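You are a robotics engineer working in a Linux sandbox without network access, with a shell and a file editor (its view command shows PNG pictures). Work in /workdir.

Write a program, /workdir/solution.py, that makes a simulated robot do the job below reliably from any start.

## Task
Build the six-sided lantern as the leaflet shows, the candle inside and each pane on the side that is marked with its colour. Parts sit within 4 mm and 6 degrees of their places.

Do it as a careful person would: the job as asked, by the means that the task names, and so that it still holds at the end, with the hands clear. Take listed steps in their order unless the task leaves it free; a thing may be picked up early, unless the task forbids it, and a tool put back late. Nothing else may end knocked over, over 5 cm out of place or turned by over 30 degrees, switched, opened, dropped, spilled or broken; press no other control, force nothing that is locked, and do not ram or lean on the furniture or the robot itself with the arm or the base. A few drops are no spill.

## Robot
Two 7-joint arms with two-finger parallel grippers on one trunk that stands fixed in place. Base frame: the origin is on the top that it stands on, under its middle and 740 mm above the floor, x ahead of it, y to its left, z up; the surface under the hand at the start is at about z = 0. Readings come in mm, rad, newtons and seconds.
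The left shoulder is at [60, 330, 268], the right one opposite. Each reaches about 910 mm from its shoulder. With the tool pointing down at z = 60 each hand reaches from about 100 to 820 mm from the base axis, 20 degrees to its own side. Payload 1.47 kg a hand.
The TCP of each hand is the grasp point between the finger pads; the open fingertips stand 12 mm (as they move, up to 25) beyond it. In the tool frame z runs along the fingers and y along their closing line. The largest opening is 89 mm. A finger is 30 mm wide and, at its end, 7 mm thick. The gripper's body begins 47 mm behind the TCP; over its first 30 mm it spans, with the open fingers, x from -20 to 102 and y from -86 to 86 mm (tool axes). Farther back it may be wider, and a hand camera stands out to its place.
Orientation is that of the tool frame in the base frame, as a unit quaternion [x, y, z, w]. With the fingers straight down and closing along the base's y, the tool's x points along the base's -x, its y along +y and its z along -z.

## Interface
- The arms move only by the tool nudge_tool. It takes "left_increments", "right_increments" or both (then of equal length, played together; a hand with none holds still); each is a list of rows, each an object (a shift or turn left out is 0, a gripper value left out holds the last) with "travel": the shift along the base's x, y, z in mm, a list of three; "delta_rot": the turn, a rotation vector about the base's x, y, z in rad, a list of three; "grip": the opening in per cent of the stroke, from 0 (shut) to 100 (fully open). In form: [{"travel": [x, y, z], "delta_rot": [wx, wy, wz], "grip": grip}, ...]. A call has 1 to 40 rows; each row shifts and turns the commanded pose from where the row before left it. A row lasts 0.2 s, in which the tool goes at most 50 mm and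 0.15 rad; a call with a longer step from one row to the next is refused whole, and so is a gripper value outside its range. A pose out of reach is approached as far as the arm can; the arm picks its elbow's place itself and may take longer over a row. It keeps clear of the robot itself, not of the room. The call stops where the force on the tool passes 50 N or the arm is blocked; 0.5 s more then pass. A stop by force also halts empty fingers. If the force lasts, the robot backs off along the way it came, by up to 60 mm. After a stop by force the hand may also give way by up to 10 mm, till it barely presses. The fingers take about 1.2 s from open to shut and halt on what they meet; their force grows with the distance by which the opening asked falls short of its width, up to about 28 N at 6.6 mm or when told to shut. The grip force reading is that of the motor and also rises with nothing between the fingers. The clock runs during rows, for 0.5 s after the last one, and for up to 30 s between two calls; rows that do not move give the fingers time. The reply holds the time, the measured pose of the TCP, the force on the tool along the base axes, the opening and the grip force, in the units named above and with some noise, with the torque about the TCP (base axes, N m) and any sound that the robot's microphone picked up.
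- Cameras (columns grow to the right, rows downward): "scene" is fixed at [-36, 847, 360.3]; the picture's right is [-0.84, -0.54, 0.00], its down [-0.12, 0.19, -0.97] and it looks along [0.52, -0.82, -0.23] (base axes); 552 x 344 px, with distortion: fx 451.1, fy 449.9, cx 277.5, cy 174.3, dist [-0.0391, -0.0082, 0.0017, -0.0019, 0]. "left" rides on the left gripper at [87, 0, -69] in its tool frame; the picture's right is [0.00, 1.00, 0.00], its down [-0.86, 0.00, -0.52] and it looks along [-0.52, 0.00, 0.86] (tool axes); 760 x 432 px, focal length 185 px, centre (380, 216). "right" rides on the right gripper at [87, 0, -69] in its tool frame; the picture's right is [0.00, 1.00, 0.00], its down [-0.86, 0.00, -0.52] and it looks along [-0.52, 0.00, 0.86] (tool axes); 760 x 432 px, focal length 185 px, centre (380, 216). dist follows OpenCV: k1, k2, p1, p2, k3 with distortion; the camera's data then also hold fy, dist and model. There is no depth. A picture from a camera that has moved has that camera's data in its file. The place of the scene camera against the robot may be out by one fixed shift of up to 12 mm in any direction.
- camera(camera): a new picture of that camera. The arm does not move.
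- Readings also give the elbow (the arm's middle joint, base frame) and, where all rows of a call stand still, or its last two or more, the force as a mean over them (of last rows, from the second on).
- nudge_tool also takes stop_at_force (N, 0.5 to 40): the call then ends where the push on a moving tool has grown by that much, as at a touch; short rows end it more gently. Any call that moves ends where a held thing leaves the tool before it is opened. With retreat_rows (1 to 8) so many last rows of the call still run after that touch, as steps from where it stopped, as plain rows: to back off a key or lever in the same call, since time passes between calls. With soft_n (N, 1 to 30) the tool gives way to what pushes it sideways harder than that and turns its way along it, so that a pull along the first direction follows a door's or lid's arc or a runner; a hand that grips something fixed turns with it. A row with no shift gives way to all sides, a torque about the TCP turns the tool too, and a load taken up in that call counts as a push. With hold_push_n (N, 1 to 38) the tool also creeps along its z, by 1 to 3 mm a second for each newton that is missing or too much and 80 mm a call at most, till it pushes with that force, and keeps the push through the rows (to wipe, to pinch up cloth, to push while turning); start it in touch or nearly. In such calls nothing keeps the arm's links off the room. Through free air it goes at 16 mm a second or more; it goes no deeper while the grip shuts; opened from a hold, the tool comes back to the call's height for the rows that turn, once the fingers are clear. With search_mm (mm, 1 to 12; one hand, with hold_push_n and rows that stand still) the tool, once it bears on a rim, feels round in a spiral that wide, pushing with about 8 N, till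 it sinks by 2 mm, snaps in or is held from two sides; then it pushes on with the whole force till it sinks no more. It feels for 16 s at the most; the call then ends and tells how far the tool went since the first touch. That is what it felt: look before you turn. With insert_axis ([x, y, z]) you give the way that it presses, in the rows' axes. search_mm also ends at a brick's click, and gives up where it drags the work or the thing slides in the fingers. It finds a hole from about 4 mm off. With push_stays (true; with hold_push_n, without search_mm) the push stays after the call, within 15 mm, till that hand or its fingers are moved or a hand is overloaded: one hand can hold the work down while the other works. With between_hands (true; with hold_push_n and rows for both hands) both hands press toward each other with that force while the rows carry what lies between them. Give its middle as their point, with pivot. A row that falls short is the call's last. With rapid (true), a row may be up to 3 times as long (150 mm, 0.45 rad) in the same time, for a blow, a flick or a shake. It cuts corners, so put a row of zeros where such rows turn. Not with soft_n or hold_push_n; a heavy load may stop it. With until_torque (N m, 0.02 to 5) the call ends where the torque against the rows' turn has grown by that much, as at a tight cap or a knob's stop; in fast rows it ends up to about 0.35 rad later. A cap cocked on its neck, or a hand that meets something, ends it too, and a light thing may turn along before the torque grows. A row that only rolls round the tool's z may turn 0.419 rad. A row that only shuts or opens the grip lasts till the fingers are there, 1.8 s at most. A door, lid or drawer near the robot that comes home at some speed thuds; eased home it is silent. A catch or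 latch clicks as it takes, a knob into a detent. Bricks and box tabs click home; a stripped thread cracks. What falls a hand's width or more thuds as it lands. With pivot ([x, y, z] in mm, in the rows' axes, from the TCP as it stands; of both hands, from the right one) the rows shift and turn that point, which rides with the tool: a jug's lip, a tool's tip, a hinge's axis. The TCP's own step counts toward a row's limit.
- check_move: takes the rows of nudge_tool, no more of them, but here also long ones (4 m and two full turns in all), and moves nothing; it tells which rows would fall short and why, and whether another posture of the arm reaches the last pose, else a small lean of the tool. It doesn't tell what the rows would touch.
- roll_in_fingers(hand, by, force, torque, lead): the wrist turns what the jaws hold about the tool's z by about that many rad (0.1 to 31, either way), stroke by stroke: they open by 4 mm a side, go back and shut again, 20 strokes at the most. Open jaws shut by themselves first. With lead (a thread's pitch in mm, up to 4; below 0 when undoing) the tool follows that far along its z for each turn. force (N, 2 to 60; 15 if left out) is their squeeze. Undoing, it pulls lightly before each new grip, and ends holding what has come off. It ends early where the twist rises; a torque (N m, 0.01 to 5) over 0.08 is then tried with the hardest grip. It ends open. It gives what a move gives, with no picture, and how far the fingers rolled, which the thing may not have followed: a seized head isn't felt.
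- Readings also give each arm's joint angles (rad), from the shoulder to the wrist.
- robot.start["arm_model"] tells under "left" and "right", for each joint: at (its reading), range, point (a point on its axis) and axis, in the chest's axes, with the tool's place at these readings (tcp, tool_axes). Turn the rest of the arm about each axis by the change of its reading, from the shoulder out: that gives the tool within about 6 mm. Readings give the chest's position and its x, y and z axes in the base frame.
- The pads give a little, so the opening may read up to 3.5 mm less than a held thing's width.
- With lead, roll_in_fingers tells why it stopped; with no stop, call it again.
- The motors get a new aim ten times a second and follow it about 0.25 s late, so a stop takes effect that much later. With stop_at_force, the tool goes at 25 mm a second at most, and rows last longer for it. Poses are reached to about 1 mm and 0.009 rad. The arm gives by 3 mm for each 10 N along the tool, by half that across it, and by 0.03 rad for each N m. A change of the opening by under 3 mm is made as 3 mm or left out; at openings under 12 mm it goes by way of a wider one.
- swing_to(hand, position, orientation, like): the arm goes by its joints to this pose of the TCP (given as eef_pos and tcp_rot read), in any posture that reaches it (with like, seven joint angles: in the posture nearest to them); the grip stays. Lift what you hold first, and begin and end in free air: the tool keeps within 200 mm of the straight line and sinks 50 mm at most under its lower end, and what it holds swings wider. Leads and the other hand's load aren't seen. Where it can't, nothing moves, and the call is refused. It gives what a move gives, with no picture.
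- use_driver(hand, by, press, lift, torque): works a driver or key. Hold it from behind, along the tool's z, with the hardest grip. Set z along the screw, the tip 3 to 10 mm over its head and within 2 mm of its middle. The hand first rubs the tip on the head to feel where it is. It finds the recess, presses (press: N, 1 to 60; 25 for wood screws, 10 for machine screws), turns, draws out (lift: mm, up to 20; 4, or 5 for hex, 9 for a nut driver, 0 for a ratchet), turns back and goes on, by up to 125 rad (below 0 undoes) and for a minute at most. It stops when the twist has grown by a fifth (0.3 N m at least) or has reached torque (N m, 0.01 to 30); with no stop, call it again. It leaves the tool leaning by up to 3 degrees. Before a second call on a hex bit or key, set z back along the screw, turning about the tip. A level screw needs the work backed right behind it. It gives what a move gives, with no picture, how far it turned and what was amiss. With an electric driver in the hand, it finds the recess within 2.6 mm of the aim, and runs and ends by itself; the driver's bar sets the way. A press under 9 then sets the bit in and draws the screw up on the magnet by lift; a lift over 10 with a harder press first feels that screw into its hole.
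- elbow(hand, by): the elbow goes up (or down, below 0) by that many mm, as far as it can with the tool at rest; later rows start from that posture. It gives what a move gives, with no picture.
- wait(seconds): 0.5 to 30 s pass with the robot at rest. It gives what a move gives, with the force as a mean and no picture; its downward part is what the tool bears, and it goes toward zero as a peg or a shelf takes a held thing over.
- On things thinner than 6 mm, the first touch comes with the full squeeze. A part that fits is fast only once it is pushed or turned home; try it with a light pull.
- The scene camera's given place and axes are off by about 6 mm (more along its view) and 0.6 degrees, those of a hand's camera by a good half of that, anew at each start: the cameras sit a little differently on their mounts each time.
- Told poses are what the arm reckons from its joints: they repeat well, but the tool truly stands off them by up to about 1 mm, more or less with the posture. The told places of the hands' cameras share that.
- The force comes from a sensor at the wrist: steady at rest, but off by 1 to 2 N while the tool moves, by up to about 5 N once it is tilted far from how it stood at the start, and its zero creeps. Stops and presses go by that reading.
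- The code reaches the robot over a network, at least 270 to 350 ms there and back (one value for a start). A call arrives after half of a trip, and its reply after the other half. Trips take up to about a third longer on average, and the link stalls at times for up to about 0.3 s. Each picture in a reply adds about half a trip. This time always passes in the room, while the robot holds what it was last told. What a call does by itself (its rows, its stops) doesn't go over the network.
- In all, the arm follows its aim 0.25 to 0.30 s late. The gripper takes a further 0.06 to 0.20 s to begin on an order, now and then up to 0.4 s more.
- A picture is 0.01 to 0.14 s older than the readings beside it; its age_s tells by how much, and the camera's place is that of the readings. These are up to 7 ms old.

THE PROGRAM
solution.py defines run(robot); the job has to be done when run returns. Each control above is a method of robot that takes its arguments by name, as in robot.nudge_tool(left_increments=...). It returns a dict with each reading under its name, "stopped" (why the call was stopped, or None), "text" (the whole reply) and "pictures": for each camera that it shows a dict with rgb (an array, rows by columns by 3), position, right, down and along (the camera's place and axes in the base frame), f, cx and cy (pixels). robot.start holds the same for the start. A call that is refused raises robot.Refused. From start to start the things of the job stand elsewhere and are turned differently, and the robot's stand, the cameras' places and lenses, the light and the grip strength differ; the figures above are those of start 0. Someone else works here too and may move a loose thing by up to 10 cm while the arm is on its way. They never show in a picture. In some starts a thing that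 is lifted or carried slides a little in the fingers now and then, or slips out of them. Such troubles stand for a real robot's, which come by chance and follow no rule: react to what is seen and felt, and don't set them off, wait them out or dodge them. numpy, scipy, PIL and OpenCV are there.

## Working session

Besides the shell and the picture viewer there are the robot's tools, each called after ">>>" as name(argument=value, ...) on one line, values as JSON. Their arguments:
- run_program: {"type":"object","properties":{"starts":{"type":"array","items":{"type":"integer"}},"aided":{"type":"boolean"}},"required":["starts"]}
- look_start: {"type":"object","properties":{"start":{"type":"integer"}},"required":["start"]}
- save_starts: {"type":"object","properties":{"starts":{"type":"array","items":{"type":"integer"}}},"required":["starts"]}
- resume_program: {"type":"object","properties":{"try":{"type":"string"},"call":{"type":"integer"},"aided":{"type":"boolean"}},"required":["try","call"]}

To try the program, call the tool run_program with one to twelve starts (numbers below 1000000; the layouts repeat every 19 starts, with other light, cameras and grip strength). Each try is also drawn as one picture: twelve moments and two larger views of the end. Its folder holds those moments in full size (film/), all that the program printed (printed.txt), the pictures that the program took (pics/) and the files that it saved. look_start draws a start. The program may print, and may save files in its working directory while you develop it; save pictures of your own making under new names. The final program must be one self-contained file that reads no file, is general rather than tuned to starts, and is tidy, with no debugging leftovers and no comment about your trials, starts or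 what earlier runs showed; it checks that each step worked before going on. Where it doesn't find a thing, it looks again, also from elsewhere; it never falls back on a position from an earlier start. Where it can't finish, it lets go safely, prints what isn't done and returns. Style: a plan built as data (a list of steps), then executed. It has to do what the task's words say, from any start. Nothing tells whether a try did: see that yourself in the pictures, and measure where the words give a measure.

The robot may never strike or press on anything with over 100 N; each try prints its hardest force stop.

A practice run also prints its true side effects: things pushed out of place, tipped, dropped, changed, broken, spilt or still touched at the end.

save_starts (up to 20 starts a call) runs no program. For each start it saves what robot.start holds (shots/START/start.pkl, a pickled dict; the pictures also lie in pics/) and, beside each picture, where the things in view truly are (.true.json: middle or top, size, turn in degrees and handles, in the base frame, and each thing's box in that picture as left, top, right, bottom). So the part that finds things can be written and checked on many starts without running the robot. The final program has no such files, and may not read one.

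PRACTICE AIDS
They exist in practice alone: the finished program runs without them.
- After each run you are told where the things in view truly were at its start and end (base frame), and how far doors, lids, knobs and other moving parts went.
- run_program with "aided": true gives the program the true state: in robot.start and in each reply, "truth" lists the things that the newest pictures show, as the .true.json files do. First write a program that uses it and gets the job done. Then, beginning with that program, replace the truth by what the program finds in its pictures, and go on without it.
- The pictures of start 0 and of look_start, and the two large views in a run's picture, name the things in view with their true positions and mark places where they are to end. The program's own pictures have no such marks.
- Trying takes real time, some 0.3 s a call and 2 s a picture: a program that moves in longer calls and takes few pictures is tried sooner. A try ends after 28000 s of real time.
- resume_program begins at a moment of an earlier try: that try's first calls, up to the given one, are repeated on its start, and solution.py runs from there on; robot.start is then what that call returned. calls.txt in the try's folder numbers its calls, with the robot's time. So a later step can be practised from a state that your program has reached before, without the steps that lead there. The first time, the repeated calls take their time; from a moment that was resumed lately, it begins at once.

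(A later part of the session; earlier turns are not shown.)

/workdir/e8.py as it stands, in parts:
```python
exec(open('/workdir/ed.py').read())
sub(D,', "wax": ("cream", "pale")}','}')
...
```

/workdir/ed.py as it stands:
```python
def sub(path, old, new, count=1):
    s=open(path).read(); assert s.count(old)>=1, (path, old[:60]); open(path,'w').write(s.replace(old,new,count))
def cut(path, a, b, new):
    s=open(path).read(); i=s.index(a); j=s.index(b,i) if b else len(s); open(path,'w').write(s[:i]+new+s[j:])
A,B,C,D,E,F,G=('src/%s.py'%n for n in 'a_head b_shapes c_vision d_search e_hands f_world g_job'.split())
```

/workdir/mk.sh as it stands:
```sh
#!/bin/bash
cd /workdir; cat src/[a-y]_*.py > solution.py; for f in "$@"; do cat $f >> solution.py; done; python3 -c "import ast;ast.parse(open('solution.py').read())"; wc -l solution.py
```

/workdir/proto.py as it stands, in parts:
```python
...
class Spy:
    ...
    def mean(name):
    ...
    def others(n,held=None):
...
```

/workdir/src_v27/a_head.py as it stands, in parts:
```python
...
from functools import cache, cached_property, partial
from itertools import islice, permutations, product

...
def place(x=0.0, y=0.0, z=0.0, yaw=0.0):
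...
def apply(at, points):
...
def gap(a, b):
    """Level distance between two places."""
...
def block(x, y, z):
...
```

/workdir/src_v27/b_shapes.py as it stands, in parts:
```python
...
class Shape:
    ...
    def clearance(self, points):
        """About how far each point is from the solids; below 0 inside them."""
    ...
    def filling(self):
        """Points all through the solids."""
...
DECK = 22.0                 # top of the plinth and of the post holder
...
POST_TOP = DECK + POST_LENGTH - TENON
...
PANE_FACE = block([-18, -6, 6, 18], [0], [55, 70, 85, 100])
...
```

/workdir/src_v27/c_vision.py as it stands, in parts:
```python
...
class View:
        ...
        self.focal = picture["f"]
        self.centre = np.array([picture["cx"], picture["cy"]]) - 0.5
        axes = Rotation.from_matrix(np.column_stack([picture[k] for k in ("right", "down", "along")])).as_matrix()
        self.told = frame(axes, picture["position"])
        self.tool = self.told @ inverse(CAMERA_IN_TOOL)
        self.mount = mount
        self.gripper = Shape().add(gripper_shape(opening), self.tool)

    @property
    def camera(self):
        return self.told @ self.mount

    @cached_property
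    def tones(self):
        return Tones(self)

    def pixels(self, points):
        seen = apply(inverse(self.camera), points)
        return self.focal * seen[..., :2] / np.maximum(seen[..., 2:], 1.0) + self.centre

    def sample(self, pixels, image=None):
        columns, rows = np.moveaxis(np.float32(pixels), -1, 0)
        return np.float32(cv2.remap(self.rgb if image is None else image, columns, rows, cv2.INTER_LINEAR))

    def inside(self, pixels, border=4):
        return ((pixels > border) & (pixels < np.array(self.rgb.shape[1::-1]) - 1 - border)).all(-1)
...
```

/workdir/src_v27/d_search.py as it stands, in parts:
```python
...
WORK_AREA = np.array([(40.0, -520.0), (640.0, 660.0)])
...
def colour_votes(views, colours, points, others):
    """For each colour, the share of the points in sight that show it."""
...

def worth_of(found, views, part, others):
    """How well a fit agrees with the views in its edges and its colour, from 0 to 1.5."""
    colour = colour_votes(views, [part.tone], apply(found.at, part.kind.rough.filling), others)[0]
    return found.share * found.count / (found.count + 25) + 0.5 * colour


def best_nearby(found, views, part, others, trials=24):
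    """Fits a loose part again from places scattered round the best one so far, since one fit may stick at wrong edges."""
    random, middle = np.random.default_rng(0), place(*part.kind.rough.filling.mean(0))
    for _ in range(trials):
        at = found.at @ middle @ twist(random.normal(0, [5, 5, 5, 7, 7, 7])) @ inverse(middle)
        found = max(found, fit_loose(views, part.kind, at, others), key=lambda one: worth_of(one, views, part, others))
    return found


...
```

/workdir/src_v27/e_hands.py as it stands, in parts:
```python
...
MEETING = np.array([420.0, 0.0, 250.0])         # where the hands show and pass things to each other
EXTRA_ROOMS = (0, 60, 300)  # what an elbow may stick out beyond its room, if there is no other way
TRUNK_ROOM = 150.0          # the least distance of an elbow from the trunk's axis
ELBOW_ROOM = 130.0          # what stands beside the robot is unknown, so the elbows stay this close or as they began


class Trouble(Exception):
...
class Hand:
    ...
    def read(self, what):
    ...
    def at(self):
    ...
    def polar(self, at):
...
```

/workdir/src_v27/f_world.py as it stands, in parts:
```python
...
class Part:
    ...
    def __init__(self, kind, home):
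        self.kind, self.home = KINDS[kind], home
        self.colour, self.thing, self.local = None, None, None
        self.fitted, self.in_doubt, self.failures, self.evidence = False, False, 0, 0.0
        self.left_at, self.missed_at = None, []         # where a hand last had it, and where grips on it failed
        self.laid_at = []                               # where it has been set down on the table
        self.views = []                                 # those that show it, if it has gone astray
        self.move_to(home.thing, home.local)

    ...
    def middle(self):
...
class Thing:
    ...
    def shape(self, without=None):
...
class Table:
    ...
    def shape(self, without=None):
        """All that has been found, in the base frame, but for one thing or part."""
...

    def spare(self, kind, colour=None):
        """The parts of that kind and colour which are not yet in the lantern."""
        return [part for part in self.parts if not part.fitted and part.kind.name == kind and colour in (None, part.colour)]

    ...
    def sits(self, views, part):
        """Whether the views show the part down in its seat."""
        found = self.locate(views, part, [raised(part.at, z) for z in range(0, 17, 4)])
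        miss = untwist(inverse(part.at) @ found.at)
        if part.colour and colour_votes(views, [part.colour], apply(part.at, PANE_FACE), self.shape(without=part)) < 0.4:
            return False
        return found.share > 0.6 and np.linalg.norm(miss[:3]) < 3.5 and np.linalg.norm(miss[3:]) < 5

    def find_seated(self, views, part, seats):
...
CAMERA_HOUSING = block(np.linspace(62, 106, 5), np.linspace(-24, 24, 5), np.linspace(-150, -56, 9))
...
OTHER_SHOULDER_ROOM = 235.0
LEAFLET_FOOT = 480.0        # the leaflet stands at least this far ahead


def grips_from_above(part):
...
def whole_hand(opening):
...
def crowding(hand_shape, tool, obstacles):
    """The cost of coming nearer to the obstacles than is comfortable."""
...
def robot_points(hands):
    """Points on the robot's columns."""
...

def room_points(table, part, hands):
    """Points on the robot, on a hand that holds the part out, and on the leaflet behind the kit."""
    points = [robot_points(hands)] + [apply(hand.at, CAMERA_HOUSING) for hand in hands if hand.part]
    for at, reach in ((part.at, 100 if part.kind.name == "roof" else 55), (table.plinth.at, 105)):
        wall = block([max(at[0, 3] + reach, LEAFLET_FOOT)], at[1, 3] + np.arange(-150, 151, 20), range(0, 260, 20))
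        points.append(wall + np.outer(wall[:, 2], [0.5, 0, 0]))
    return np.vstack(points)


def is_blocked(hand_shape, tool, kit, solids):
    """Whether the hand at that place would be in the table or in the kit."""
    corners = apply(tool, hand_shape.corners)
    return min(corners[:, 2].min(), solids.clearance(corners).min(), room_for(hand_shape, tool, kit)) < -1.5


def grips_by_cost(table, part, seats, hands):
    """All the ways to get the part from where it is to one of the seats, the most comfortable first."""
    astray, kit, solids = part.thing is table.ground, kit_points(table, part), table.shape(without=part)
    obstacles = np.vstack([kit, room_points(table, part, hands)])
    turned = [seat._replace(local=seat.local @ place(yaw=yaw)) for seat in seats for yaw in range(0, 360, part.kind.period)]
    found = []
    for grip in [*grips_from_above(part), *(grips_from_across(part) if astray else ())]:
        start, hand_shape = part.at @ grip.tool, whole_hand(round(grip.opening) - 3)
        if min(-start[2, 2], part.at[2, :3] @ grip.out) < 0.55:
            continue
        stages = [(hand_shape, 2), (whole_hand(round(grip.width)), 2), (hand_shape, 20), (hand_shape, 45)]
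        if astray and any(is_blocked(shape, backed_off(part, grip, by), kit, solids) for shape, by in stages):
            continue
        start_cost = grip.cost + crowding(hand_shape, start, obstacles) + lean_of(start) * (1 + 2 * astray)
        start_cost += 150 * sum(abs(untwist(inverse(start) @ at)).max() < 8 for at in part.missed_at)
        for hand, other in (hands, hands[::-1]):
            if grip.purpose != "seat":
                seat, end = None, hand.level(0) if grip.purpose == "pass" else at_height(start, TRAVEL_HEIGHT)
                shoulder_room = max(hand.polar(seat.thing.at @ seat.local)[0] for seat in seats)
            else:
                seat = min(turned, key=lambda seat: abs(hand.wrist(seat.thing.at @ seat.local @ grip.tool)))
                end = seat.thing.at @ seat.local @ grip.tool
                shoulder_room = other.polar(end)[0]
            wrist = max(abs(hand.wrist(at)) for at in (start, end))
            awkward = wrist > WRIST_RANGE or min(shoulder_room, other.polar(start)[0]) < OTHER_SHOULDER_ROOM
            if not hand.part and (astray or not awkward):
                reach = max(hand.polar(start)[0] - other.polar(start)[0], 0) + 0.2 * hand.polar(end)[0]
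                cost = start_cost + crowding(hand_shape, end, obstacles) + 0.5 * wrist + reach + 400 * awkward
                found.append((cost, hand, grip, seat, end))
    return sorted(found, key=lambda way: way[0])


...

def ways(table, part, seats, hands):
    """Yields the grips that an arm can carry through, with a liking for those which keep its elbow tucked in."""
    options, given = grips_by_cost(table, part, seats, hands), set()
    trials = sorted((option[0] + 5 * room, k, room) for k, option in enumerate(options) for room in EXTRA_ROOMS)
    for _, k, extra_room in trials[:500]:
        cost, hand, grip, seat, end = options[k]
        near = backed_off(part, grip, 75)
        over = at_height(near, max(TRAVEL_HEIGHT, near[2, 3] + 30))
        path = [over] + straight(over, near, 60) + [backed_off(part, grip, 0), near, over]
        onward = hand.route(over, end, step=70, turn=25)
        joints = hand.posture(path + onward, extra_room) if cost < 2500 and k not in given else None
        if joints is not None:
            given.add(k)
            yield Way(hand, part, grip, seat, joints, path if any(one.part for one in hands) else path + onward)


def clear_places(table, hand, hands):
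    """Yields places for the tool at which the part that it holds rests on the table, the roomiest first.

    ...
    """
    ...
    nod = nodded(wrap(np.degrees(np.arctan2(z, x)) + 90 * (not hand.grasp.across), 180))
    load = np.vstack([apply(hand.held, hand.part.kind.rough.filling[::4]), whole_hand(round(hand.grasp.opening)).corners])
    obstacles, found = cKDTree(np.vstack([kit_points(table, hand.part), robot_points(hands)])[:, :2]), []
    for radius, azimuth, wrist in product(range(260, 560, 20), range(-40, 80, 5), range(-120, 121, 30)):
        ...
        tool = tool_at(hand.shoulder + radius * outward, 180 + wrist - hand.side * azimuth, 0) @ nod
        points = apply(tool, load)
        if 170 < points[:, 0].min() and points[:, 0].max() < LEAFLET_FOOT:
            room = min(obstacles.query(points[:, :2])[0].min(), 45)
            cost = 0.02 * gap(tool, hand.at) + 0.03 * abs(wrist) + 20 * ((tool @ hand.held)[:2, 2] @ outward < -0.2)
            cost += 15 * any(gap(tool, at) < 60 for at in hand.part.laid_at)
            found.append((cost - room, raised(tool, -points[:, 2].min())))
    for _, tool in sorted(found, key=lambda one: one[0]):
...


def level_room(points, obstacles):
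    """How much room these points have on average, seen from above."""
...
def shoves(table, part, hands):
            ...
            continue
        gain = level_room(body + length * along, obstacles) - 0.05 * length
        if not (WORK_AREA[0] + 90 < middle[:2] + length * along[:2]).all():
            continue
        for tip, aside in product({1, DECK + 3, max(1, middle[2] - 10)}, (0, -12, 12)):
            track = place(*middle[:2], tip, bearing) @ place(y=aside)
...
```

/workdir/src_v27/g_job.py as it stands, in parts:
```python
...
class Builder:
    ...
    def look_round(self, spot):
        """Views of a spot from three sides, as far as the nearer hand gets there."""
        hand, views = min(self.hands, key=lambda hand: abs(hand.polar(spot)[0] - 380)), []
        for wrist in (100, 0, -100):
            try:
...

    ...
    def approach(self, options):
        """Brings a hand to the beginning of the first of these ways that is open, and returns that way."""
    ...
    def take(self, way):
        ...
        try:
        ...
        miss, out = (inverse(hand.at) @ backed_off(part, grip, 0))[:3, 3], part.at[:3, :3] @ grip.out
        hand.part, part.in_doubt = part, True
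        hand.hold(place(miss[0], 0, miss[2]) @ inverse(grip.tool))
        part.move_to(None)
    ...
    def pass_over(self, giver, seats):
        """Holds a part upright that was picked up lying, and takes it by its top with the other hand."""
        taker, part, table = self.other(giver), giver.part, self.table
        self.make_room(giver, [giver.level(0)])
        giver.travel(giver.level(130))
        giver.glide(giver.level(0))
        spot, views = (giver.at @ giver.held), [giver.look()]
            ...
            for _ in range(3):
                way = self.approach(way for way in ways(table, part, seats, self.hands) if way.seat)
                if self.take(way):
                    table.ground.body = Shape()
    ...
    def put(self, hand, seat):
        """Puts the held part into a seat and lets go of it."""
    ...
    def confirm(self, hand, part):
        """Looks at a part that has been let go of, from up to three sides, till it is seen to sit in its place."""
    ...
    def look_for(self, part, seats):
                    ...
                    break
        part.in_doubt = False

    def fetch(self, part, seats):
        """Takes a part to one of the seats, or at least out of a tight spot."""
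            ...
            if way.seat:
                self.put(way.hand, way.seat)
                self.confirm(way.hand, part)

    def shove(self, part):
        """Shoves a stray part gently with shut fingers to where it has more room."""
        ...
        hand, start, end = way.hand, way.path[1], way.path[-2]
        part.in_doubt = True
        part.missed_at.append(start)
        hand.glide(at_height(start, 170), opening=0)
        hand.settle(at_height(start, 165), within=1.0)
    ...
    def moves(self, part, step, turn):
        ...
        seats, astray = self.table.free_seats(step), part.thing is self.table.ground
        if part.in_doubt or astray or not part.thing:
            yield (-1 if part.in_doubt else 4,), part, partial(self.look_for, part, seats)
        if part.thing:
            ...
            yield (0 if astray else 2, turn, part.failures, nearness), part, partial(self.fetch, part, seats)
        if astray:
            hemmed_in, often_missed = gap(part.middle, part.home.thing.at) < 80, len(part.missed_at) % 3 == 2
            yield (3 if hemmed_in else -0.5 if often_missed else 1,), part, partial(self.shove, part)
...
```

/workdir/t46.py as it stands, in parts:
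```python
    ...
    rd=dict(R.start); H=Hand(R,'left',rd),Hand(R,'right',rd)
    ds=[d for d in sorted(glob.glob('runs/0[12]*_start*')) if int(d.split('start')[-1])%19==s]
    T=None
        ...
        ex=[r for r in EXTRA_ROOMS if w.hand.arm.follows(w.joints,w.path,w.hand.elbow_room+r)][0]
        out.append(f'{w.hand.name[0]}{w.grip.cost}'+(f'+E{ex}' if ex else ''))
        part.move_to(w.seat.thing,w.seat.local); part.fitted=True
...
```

```bash
cd /workdir && cat > e_.py <<'EOF'
exec(open('/workdir/ed.py').read())
sub(E,'''EXTRA_ROOMS = (0, 60, 300)  # what an elbow may stick out beyond its room, if there is no other way
TRUNK_ROOM = 150.0          # the least distance of an elbow from the trunk's axis
ELBOW_ROOM = 130.0          # what stands beside the robot is unknown, so the elbows stay this close or as they began
''','''TRUNK_ROOM = 150.0          # the least distance of an elbow from the trunk's axis
ELBOW_ROOM = 130.0          # what stands beside the robot is unknown, so the elbows stay this close or as they began
EXTRA_ROOMS = {0: 0, 60: 200, 300: 1500}        # how much farther out they may go if need be, and the cost of that
''')
sub(F,'''def ways(table, part, seats, hands):''','''def ways(table, part, seats, hands, highest_cost=2500):''')
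sub(F,'''    trials = sorted((option[0] + 5 * room, k, room) for k, option in enumerate(options) for room in EXTRA_ROOMS)
    for _, k, extra_room in trials[:500]:
        cost, hand, grip, seat, end = options[k]
''','''    trials = [(option[0] + toll, k, room) for k, option in enumerate(options) for room, toll in EXTRA_ROOMS.items()]
    for cost, k, extra_room in sorted(trials)[:500]:
        _, hand, grip, seat, end = options[k]
''')
sub(F,'if cost < 2500 and k not in given else None','if cost < highest_cost and k not in given else None')
cut(F,'def room_points(','def is_blocked','''def leaflet_points(table, at, reach):
    """Points on the leaflet if it stood as near as it can behind something of that reach at this place."""
    x, y = at[:2, 3]
    foot = max(x + reach, LEAFLET_FOOT, (table.plinth.at[0, 3] + BASE_REACH) * (abs(y - table.plinth.at[1, 3]) < 150))
    wall = block([foot], y + np.arange(-150, 151, 20), range(0, 260, 20))
    return wall + np.outer(wall[:, 2], [0.5, 0, 0])


def room_points(table, part, hands):
    """Points on the robot, on a hand that holds the part out, and on the leaflet behind the part and the plinth."""
    return np.vstack([robot_points(hands), *(apply(hand.at, CAMERA_HOUSING) for hand in hands if hand.part),
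                      leaflet_points(table, part.at, 100 if part.kind.name == "roof" else 55),
                      leaflet_points(table, table.plinth.at, BASE_REACH)])


''')
sub(F,'''LEAFLET_FOOT = 480.0        # the leaflet stands at least this far ahead
''','''LEAFLET_FOOT = 480.0        # the leaflet stands at least this far ahead
BASE_REACH = 105.0          # and at least this far behind the middle of the plinth or a holder
''')
sub(F,'''    obstacles = np.vstack([kit, room_points(table, part, hands)])
    turned = [''','''    obstacles = np.vstack([kit, room_points(table, part, hands)])
    at_seat = np.vstack([kit[kit[:, 2] < POST_TOP + 20], robot_points(hands), leaflet_points(table, seats[0].thing.at, BASE_REACH)])
    turned = [''')
sub(F,'''        start, hand_shape = part.at @ grip.tool, whole_hand(round(grip.opening) - 3)
        if min(-start[2, 2], part.at[2, :3] @ grip.out) < 0.55:
            continue
        stages = [(hand_shape, 2), (whole_hand(round(grip.width)), 2), (hand_shape, 20), (hand_shape, 45)]
''','''        start, opened, shut = part.at @ grip.tool, whole_hand(round(grip.opening) - 3), whole_hand(round(grip.width))
        if min(-start[2, 2], part.at[2, :3] @ grip.out) < 0.55:
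            continue
        stages = [(opened, 2), (shut, 2), (opened, 20), (opened, 45)]
''')
sub(F,'start_cost = grip.cost + crowding(hand_shape, start, obstacles)','start_cost = grip.cost + crowding(opened, start, obstacles)')
sub(F,'''                cost = start_cost + crowding(hand_shape, end, obstacles) + 0.5 * wrist + reach + 400 * awkward
''','''                end_cost = max(crowding(shape, end, at_seat) for shape in (opened, shut))
                cost = start_cost + end_cost + 0.5 * wrist + reach + 400 * awkward
''')
sub(F,'''            cost += 15 * any(gap(tool, at) < 60 for at in hand.part.laid_at)
''','''            cost += 15 * any(gap(tool, at) < 60 for at in hand.part.laid_at) + 0.4 * table.overhang(part)
''')
sub(F,'''    load = np.vstack([apply(hand.held, hand.part.kind.rough.filling[::4]), whole_hand(round(hand.grasp.opening)).corners])
''','''    load, fingers = apply(hand.held, hand.part.kind.rough.filling[::4]), whole_hand(round(hand.grasp.opening)).corners
''')
sub(F,'''        points = apply(tool, load)
        if 170''','''        part = apply(tool, load)
        points = np.vstack([part, apply(tool, fingers)])
        if 170''')
sub(F,'''    def spare(self, kind, colour=None):''','''    @property
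    def span(self):
        """From where to where along y the kit stands; beyond that the table may end, or there may be a wall."""
        middles = [thing.at[1, 3] for thing in self.things]
        return min(middles) - 100, max(middles) + 80

    def overhang(self, points):
        return abs(points[:, 1] - points[:, 1].clip(*self.span)).max()

    def spare(self, kind, colour=None):''')
sub(F,'''        gain = level_room(body + length * along, obstacles) - 0.05 * length
        if not (WORK_AREA[0] + 90 < middle[:2] + length * along[:2]).all():
            continue
''','''        gain = level_room(body + length * along, obstacles) - 0.05 * length - 0.2 * table.overhang(body + length * along)
        if middle[0] + length * along[0] < 130:
            continue
''')
sub(F,'''        if part.colour and colour_votes(views, [part.colour], apply(part.at, PANE_FACE), self.shape(without=part)) < 0.4:
            return False
        return found.share > 0.6 and np.linalg.norm(miss[:3]) < 3.5 and np.linalg.norm(miss[3:]) < 5
''','''        colour = colour_votes(views, [part.tone], apply(part.at, part.kind.rough.filling), self.shape(without=part))[0]
        return found.share > 0.65 and colour > 0.25 and np.linalg.norm(miss[:3]) < 3.5 and np.linalg.norm(miss[3:]) < 5
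''')
sub(F,'''        self.laid_at = []                               # where it has been set down on the table
''','''        self.laid_at = []                               # where it has been set down on the table
        self.searches = 0                               # how often it has been looked for since it was last touched
''')
cut(D,'def worth_of','def best_nearby','''def worth_of(found, views, part, others):
    """How well a fit agrees with the views in its edges and its colour without lying inside other parts; 1.5 at best."""
    points = apply(found.at, part.kind.rough.filling)
    inside = (others.clearance(points) < -1.5) & (points[:, 2] > DECK + 3)
    colour = colour_votes(views, [part.tone], points, others)[0]
    return found.share * found.count / (found.count + 25) + 0.5 * colour - 2 * max(0, inside.mean() - 0.05)


''')
sub(G,'''        hand, views = min(self.hands, key=lambda hand: abs(hand.polar(spot)[0] - 380)), []
''','''        spot = place(spot[0, 3], np.clip(spot[1, 3], *self.table.span))
        hand, views = min(self.hands, key=lambda hand: abs(hand.polar(spot)[0] - 380)), []
''')
sub(G,'''                way = self.approach(way for way in ways(table, part, seats, self.hands) if way.seat)
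''','''                options = chain(ways(table, part, seats, self.hands, 700), ways(table, part, [part.home], self.hands))
                way = self.approach(way for way in options if way.seat)
''')
sub(G,'''        """Holds a part upright that was picked up lying, and takes it by its top with the other hand."""
''','''        """Holds a part upright that was picked up lying, and takes it by its top with the other hand.

        Returns the way on: to one of the seats if that is easy, or else back to the part's holder.
        """
''')
sub(A,'from itertools import islice,','from itertools import chain, islice,')
sub(G,'''                self.put(way.hand, way.seat)
                self.confirm(way.hand, part)
''','''                self.put(way.hand, way.seat)
            if part.thing is self.table.plinth:
                self.confirm(way.hand, part)
''')
sub(G,'''        hand.part, part.in_doubt = part, True
''','''        hand.part, part.in_doubt, part.searches = part, True, 0
''')
sub(G,'''        part.in_doubt = True
        part.missed_at.append(start)
''','''        part.in_doubt, part.searches = True, 0
        part.missed_at.append(start)
''')
sub(G,'''                    break
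        part.in_doubt = False
''','''                    break
        part.in_doubt, part.searches = False, part.searches + 1
''')
sub(G,'''        if part.in_doubt or astray or not part.thing:
''','''        if part.in_doubt or part.searches < 3 and (astray or not part.thing):
''')
sub(G,'''        if astray:
            hemmed''','''        if astray and part.kind.lying_grips:
            hemmed''')
EOF
python3 e_.py && ./mk.sh && sed -i "s/        out.append(f'{w.hand.name\[0\]}{w.grip.cost}'+/        c=[g[0] for g in grips_by_cost(T,part,seats,H) if g[1] is w.hand and np.allclose(g[2].tool,w.grip.tool)][0]\n        out.append(f'{w.hand.name[0]}{w.grip.cost}\/{c:.0f}'+/" t46.py && sed -i "s/runs\/0\[12\]\*_start/runs\/0[123]*_start/" t46.py && (python3 t46.py 0 1 2 3 4 5 6 7 8 9 > o1.txt 2>&1 &  python3 t46.py 10 11 12 13 14 15 16 17 18 > o2.txt 2>&1; wait); cat o1.txt o2.txt; python3 t47.py 35:41:408 35:41:450 35:47:419 35:42:1425 35:42:600 35:42:656 | grep -v "home" | awk '/^35/{n=0} n++<4' | cut -c1-130
```

```text
1937 solution.py
0 l0/276 l60/246 l35/140 l50/205 l10/140 l0/139 l0/162 r0/303 r0/292 r0/300 r0/302 r0/312 r0/321 l0/98 7s
1 l0/238 l25/154 l25/177 l25/109 l10/112 l10/129 l0/115 r0/290 r0/300 r0/308 r0/308 r0/300 r0/291 l0/59 5s
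2 l0/256 l25/151 l25/176 l0/72 l10/110 l60/162 l25/161 r25/412 l0/282 r0/300 l0/395 l0/271 l0/245 l0/64 7s
3 r0/283 l60/271 l10/165 l0/213 l10/165 l0/144 l0/160 r0/289 r0/278 r0/293 r0/287 r0/295 r0/314 l0/105 6s
4 l0/264 l0/157 l0/156 l0/115 l10/152 l10/171 l0/134 r25/403 r0/274 r0/277 r0/282 r0/294 r0/299 l0/87 7s
5 l60/397 l25/159 l25/111 l25/139 l35/136 l0/130 l10/129 r0/290 l0/287 r0/307 r0/289 r0/300 l0/257 l0/68 6s
6 l110/1197 l0/180 l0/177 l10/145 l0/155 l10/171 l0/180 r25/407 r0/269 r0/280 r0/281 r0/286 r0/302 l0/108 7s
7 l0/289 l0/167 l50/194 l0/147 l10/142 l10/184 l0/175 r0/295 r0/291 r0/280 r0/274 r0/292 r0/294 l0/110 6s
8 l25/332 l60/208 l70/191 l35/125 l0/107 l10/129 l0/133 r0/292 r0/304 r0/285 r0/343 r0/325 r0/309 l0/77 6s
9 r0/288 l60/184 l25/198 l10/121 l25/175 l10/145 l0/162 r0/321 r0/304 r0/306 r0/312 r0/317 r0/327 l0/90 5s
10 r0/277 l60/217 l60/183 l25/147 l10/138 l0/144 l60/195 r0/301 r0/315 r0/291 r0/292 r0/294 r0/294 l0/87 5s
11 l0/259 l0/151 l0/175 l10/120 l0/145 l10/126 l0/152 r0/279 r0/276 r0/265 r0/260 r0/273 r0/279 l0/82 6s
12 l0/263 l25/182 l0/172 l10/122 l0/138 l60/174 l0/159 r0/311 r0/295 r0/282 r0/290 r0/287 r0/304 l0/88 6s
13 r0/281 l170/649 l60/226 l85/200+E60 l60/200 l120/277 l40/186 r0/305 r0/305 r0/285 r0/284 r0/284 r0/296 l0/91 8s
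14 r0/259 l0/138 l0/82 l0/117 l10/113 l0/144 l10/156 r0/297 r0/292 r0/281 r0/276 r0/282 r0/288 l0/82 6s
15 l0/258 l0/140 l10/156 l0/98 l60/175 l10/132 l10/144 r25/368+E60 r0/262 r0/253 r25/382 r0/284 r0/266 l0/81 6s
16 r0/432 l0/137 l0/88 l0/110 l10/122 l0/139 l10/159 r60/786 r0/260 r0/280 r25/387 r0/278 r0/302 l0/86 6s
17 l0/266 l25/178 l0/119 l0/93 l10/125 l0/148 l10/149 r0/298 r0/311 r0/295 r0/294 r0/289 r0/291 l0/91 6s
18 l0/255 l60/175 l25/188 l35/151 l0/122 l60/178 l0/149 r0/275 r0/249 r0/240 r0/252 r25/572 r0/262 l0/87 5s
35:41:408 [401, 404, 406, 408] left 418.89 -61.38 238.65 yaw 3.22 lean 1.03 seats ['472.90 24.44 22.00 yaw 120.33 lean 0.00'] room
   seat 317 gc 0 wrist -34 80 z 434 room end -23.7 [[1, 1, 1], [1, 1, 1], [1, 1, 1]]
   seat 460 gc 25 wrist -34 80 z 434 room end -12.4 [[1, 1, 1], [1, 1, 1], [1, 1, 1]]
   seat 473 gc 40 wrist -34 80 z 434 room end -34.8 [[1, 1, 1], [1, 1, 1], [1, 1, 1]]
35:41:450 [443, 446, 448, 450] right 420.43 61.61 205.38 yaw -0.09 lean 0.62 seats ['472.90 24.44 22.00 yaw 120.33 lean 0.00'] roo
   seat 368 gc 0 wrist 37 -23 z 400 room end -30.7 [[1, 1, 1], [1, 1, 1], [1, 1, 1]]
   seat 578 gc 25 wrist 37 -23 z 400 room end -29.1 [[1, 1, 1], [1, 1, 1], [1, 1, 1]]
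   seat 603 gc 40 wrist 37 -23 z 400 room end -27.3 [[1, 1, 1], [1, 1, 1], [1, 1, 1]]
35:47:419 [412, 415, 417, 419] left 418.38 -60.67 237.79 yaw 0.25 lean 0.36 seats ['445.35 113.67 22.00 yaw 135.95 lean 0.00'] roo
   seat 328 gc 0 wrist -37 87 z 433 room end -17.5 [[1, 1, 1], [1, 1, 1], [1, 1, 1]]
   seat 471 gc 25 wrist -37 87 z 433 room end -0.5 [[1, 1, 1], [1, 1, 1], [1, 1, 1]]
   seat 487 gc 40 wrist -37 87 z 433 room end -35.0 [[1, 1, 1], [1, 1, 1], [1, 1, 1]]
35:42:1425 [1418, 1421, 1423, 1425] right 418.80 53.76 198.81 yaw -88.43 lean 1.51 seats ['398.08 38.86 22.00 yaw 113.64 lean 0.00
   seat 716 gc 0 wrist 129 -26 z 394 room end -26.1 [[1, 1, 1], [1, 1, 1], [1, 1, 1]]
   seat 836 gc 40 wrist -51 -26 z 394 room end -26.2 [[1, 1, 1], [1, 1, 1], [1, 1, 1]]
   seat 860 gc 25 wrist 129 -26 z 394 room end -28.8 [[1, 1, 1], [1, 1, 1], [1, 1, 1]]
35:42:600 [593, 596, 598, 600] left 419.16 -54.90 240.99 yaw -60.48 lean 5.24 seats ['374.22 -37.50 8.00 yaw -65.47 lean 0.00'] ro
   seat 111 gc 0 wrist -6 -18 z 452 room end -18.5 [[1, 1, 1], [1, 1, 1], [1, 1, 1]]
   seat 138 gc 10 wrist 54 42 z 452 room end -23.3 [[1, 1, 1], [1, 1, 1], [1, 1, 1]]
   seat 142 gc 25 wrist 24 12 z 452 room end -32.4 [[1, 1, 1], [1, 1, 1], [1, 1, 1]]
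35:42:656 [649, 652, 654, 656] left 418.87 -55.61 238.07 yaw -95.60 lean 1.28 seats ['375.33 -36.63 8.00 yaw -66.02 lean 0.00'] ro
   seat 111 gc 0 wrist -43 -19 z 450 room end -21.0 [[1, 1, 1], [1, 1, 1], [1, 1, 1]]
   seat 120 gc 10 wrist 17 41 z 450 room end -25.8 [[1, 1, 1], [1, 1, 1], [1, 1, 1]]
   seat 146 gc 25 wrist -12 11 z 450 room end -33.2 [[1, 1, 1], [1, 1, 1], [1, 1, 1]]
```

```bash
cd /workdir && cp -r src src_v28 && ./mk.sh inject.py spy.py && rm -rf runs/00* runs/01[0-3]*
```

```text
2037 solution.py
```

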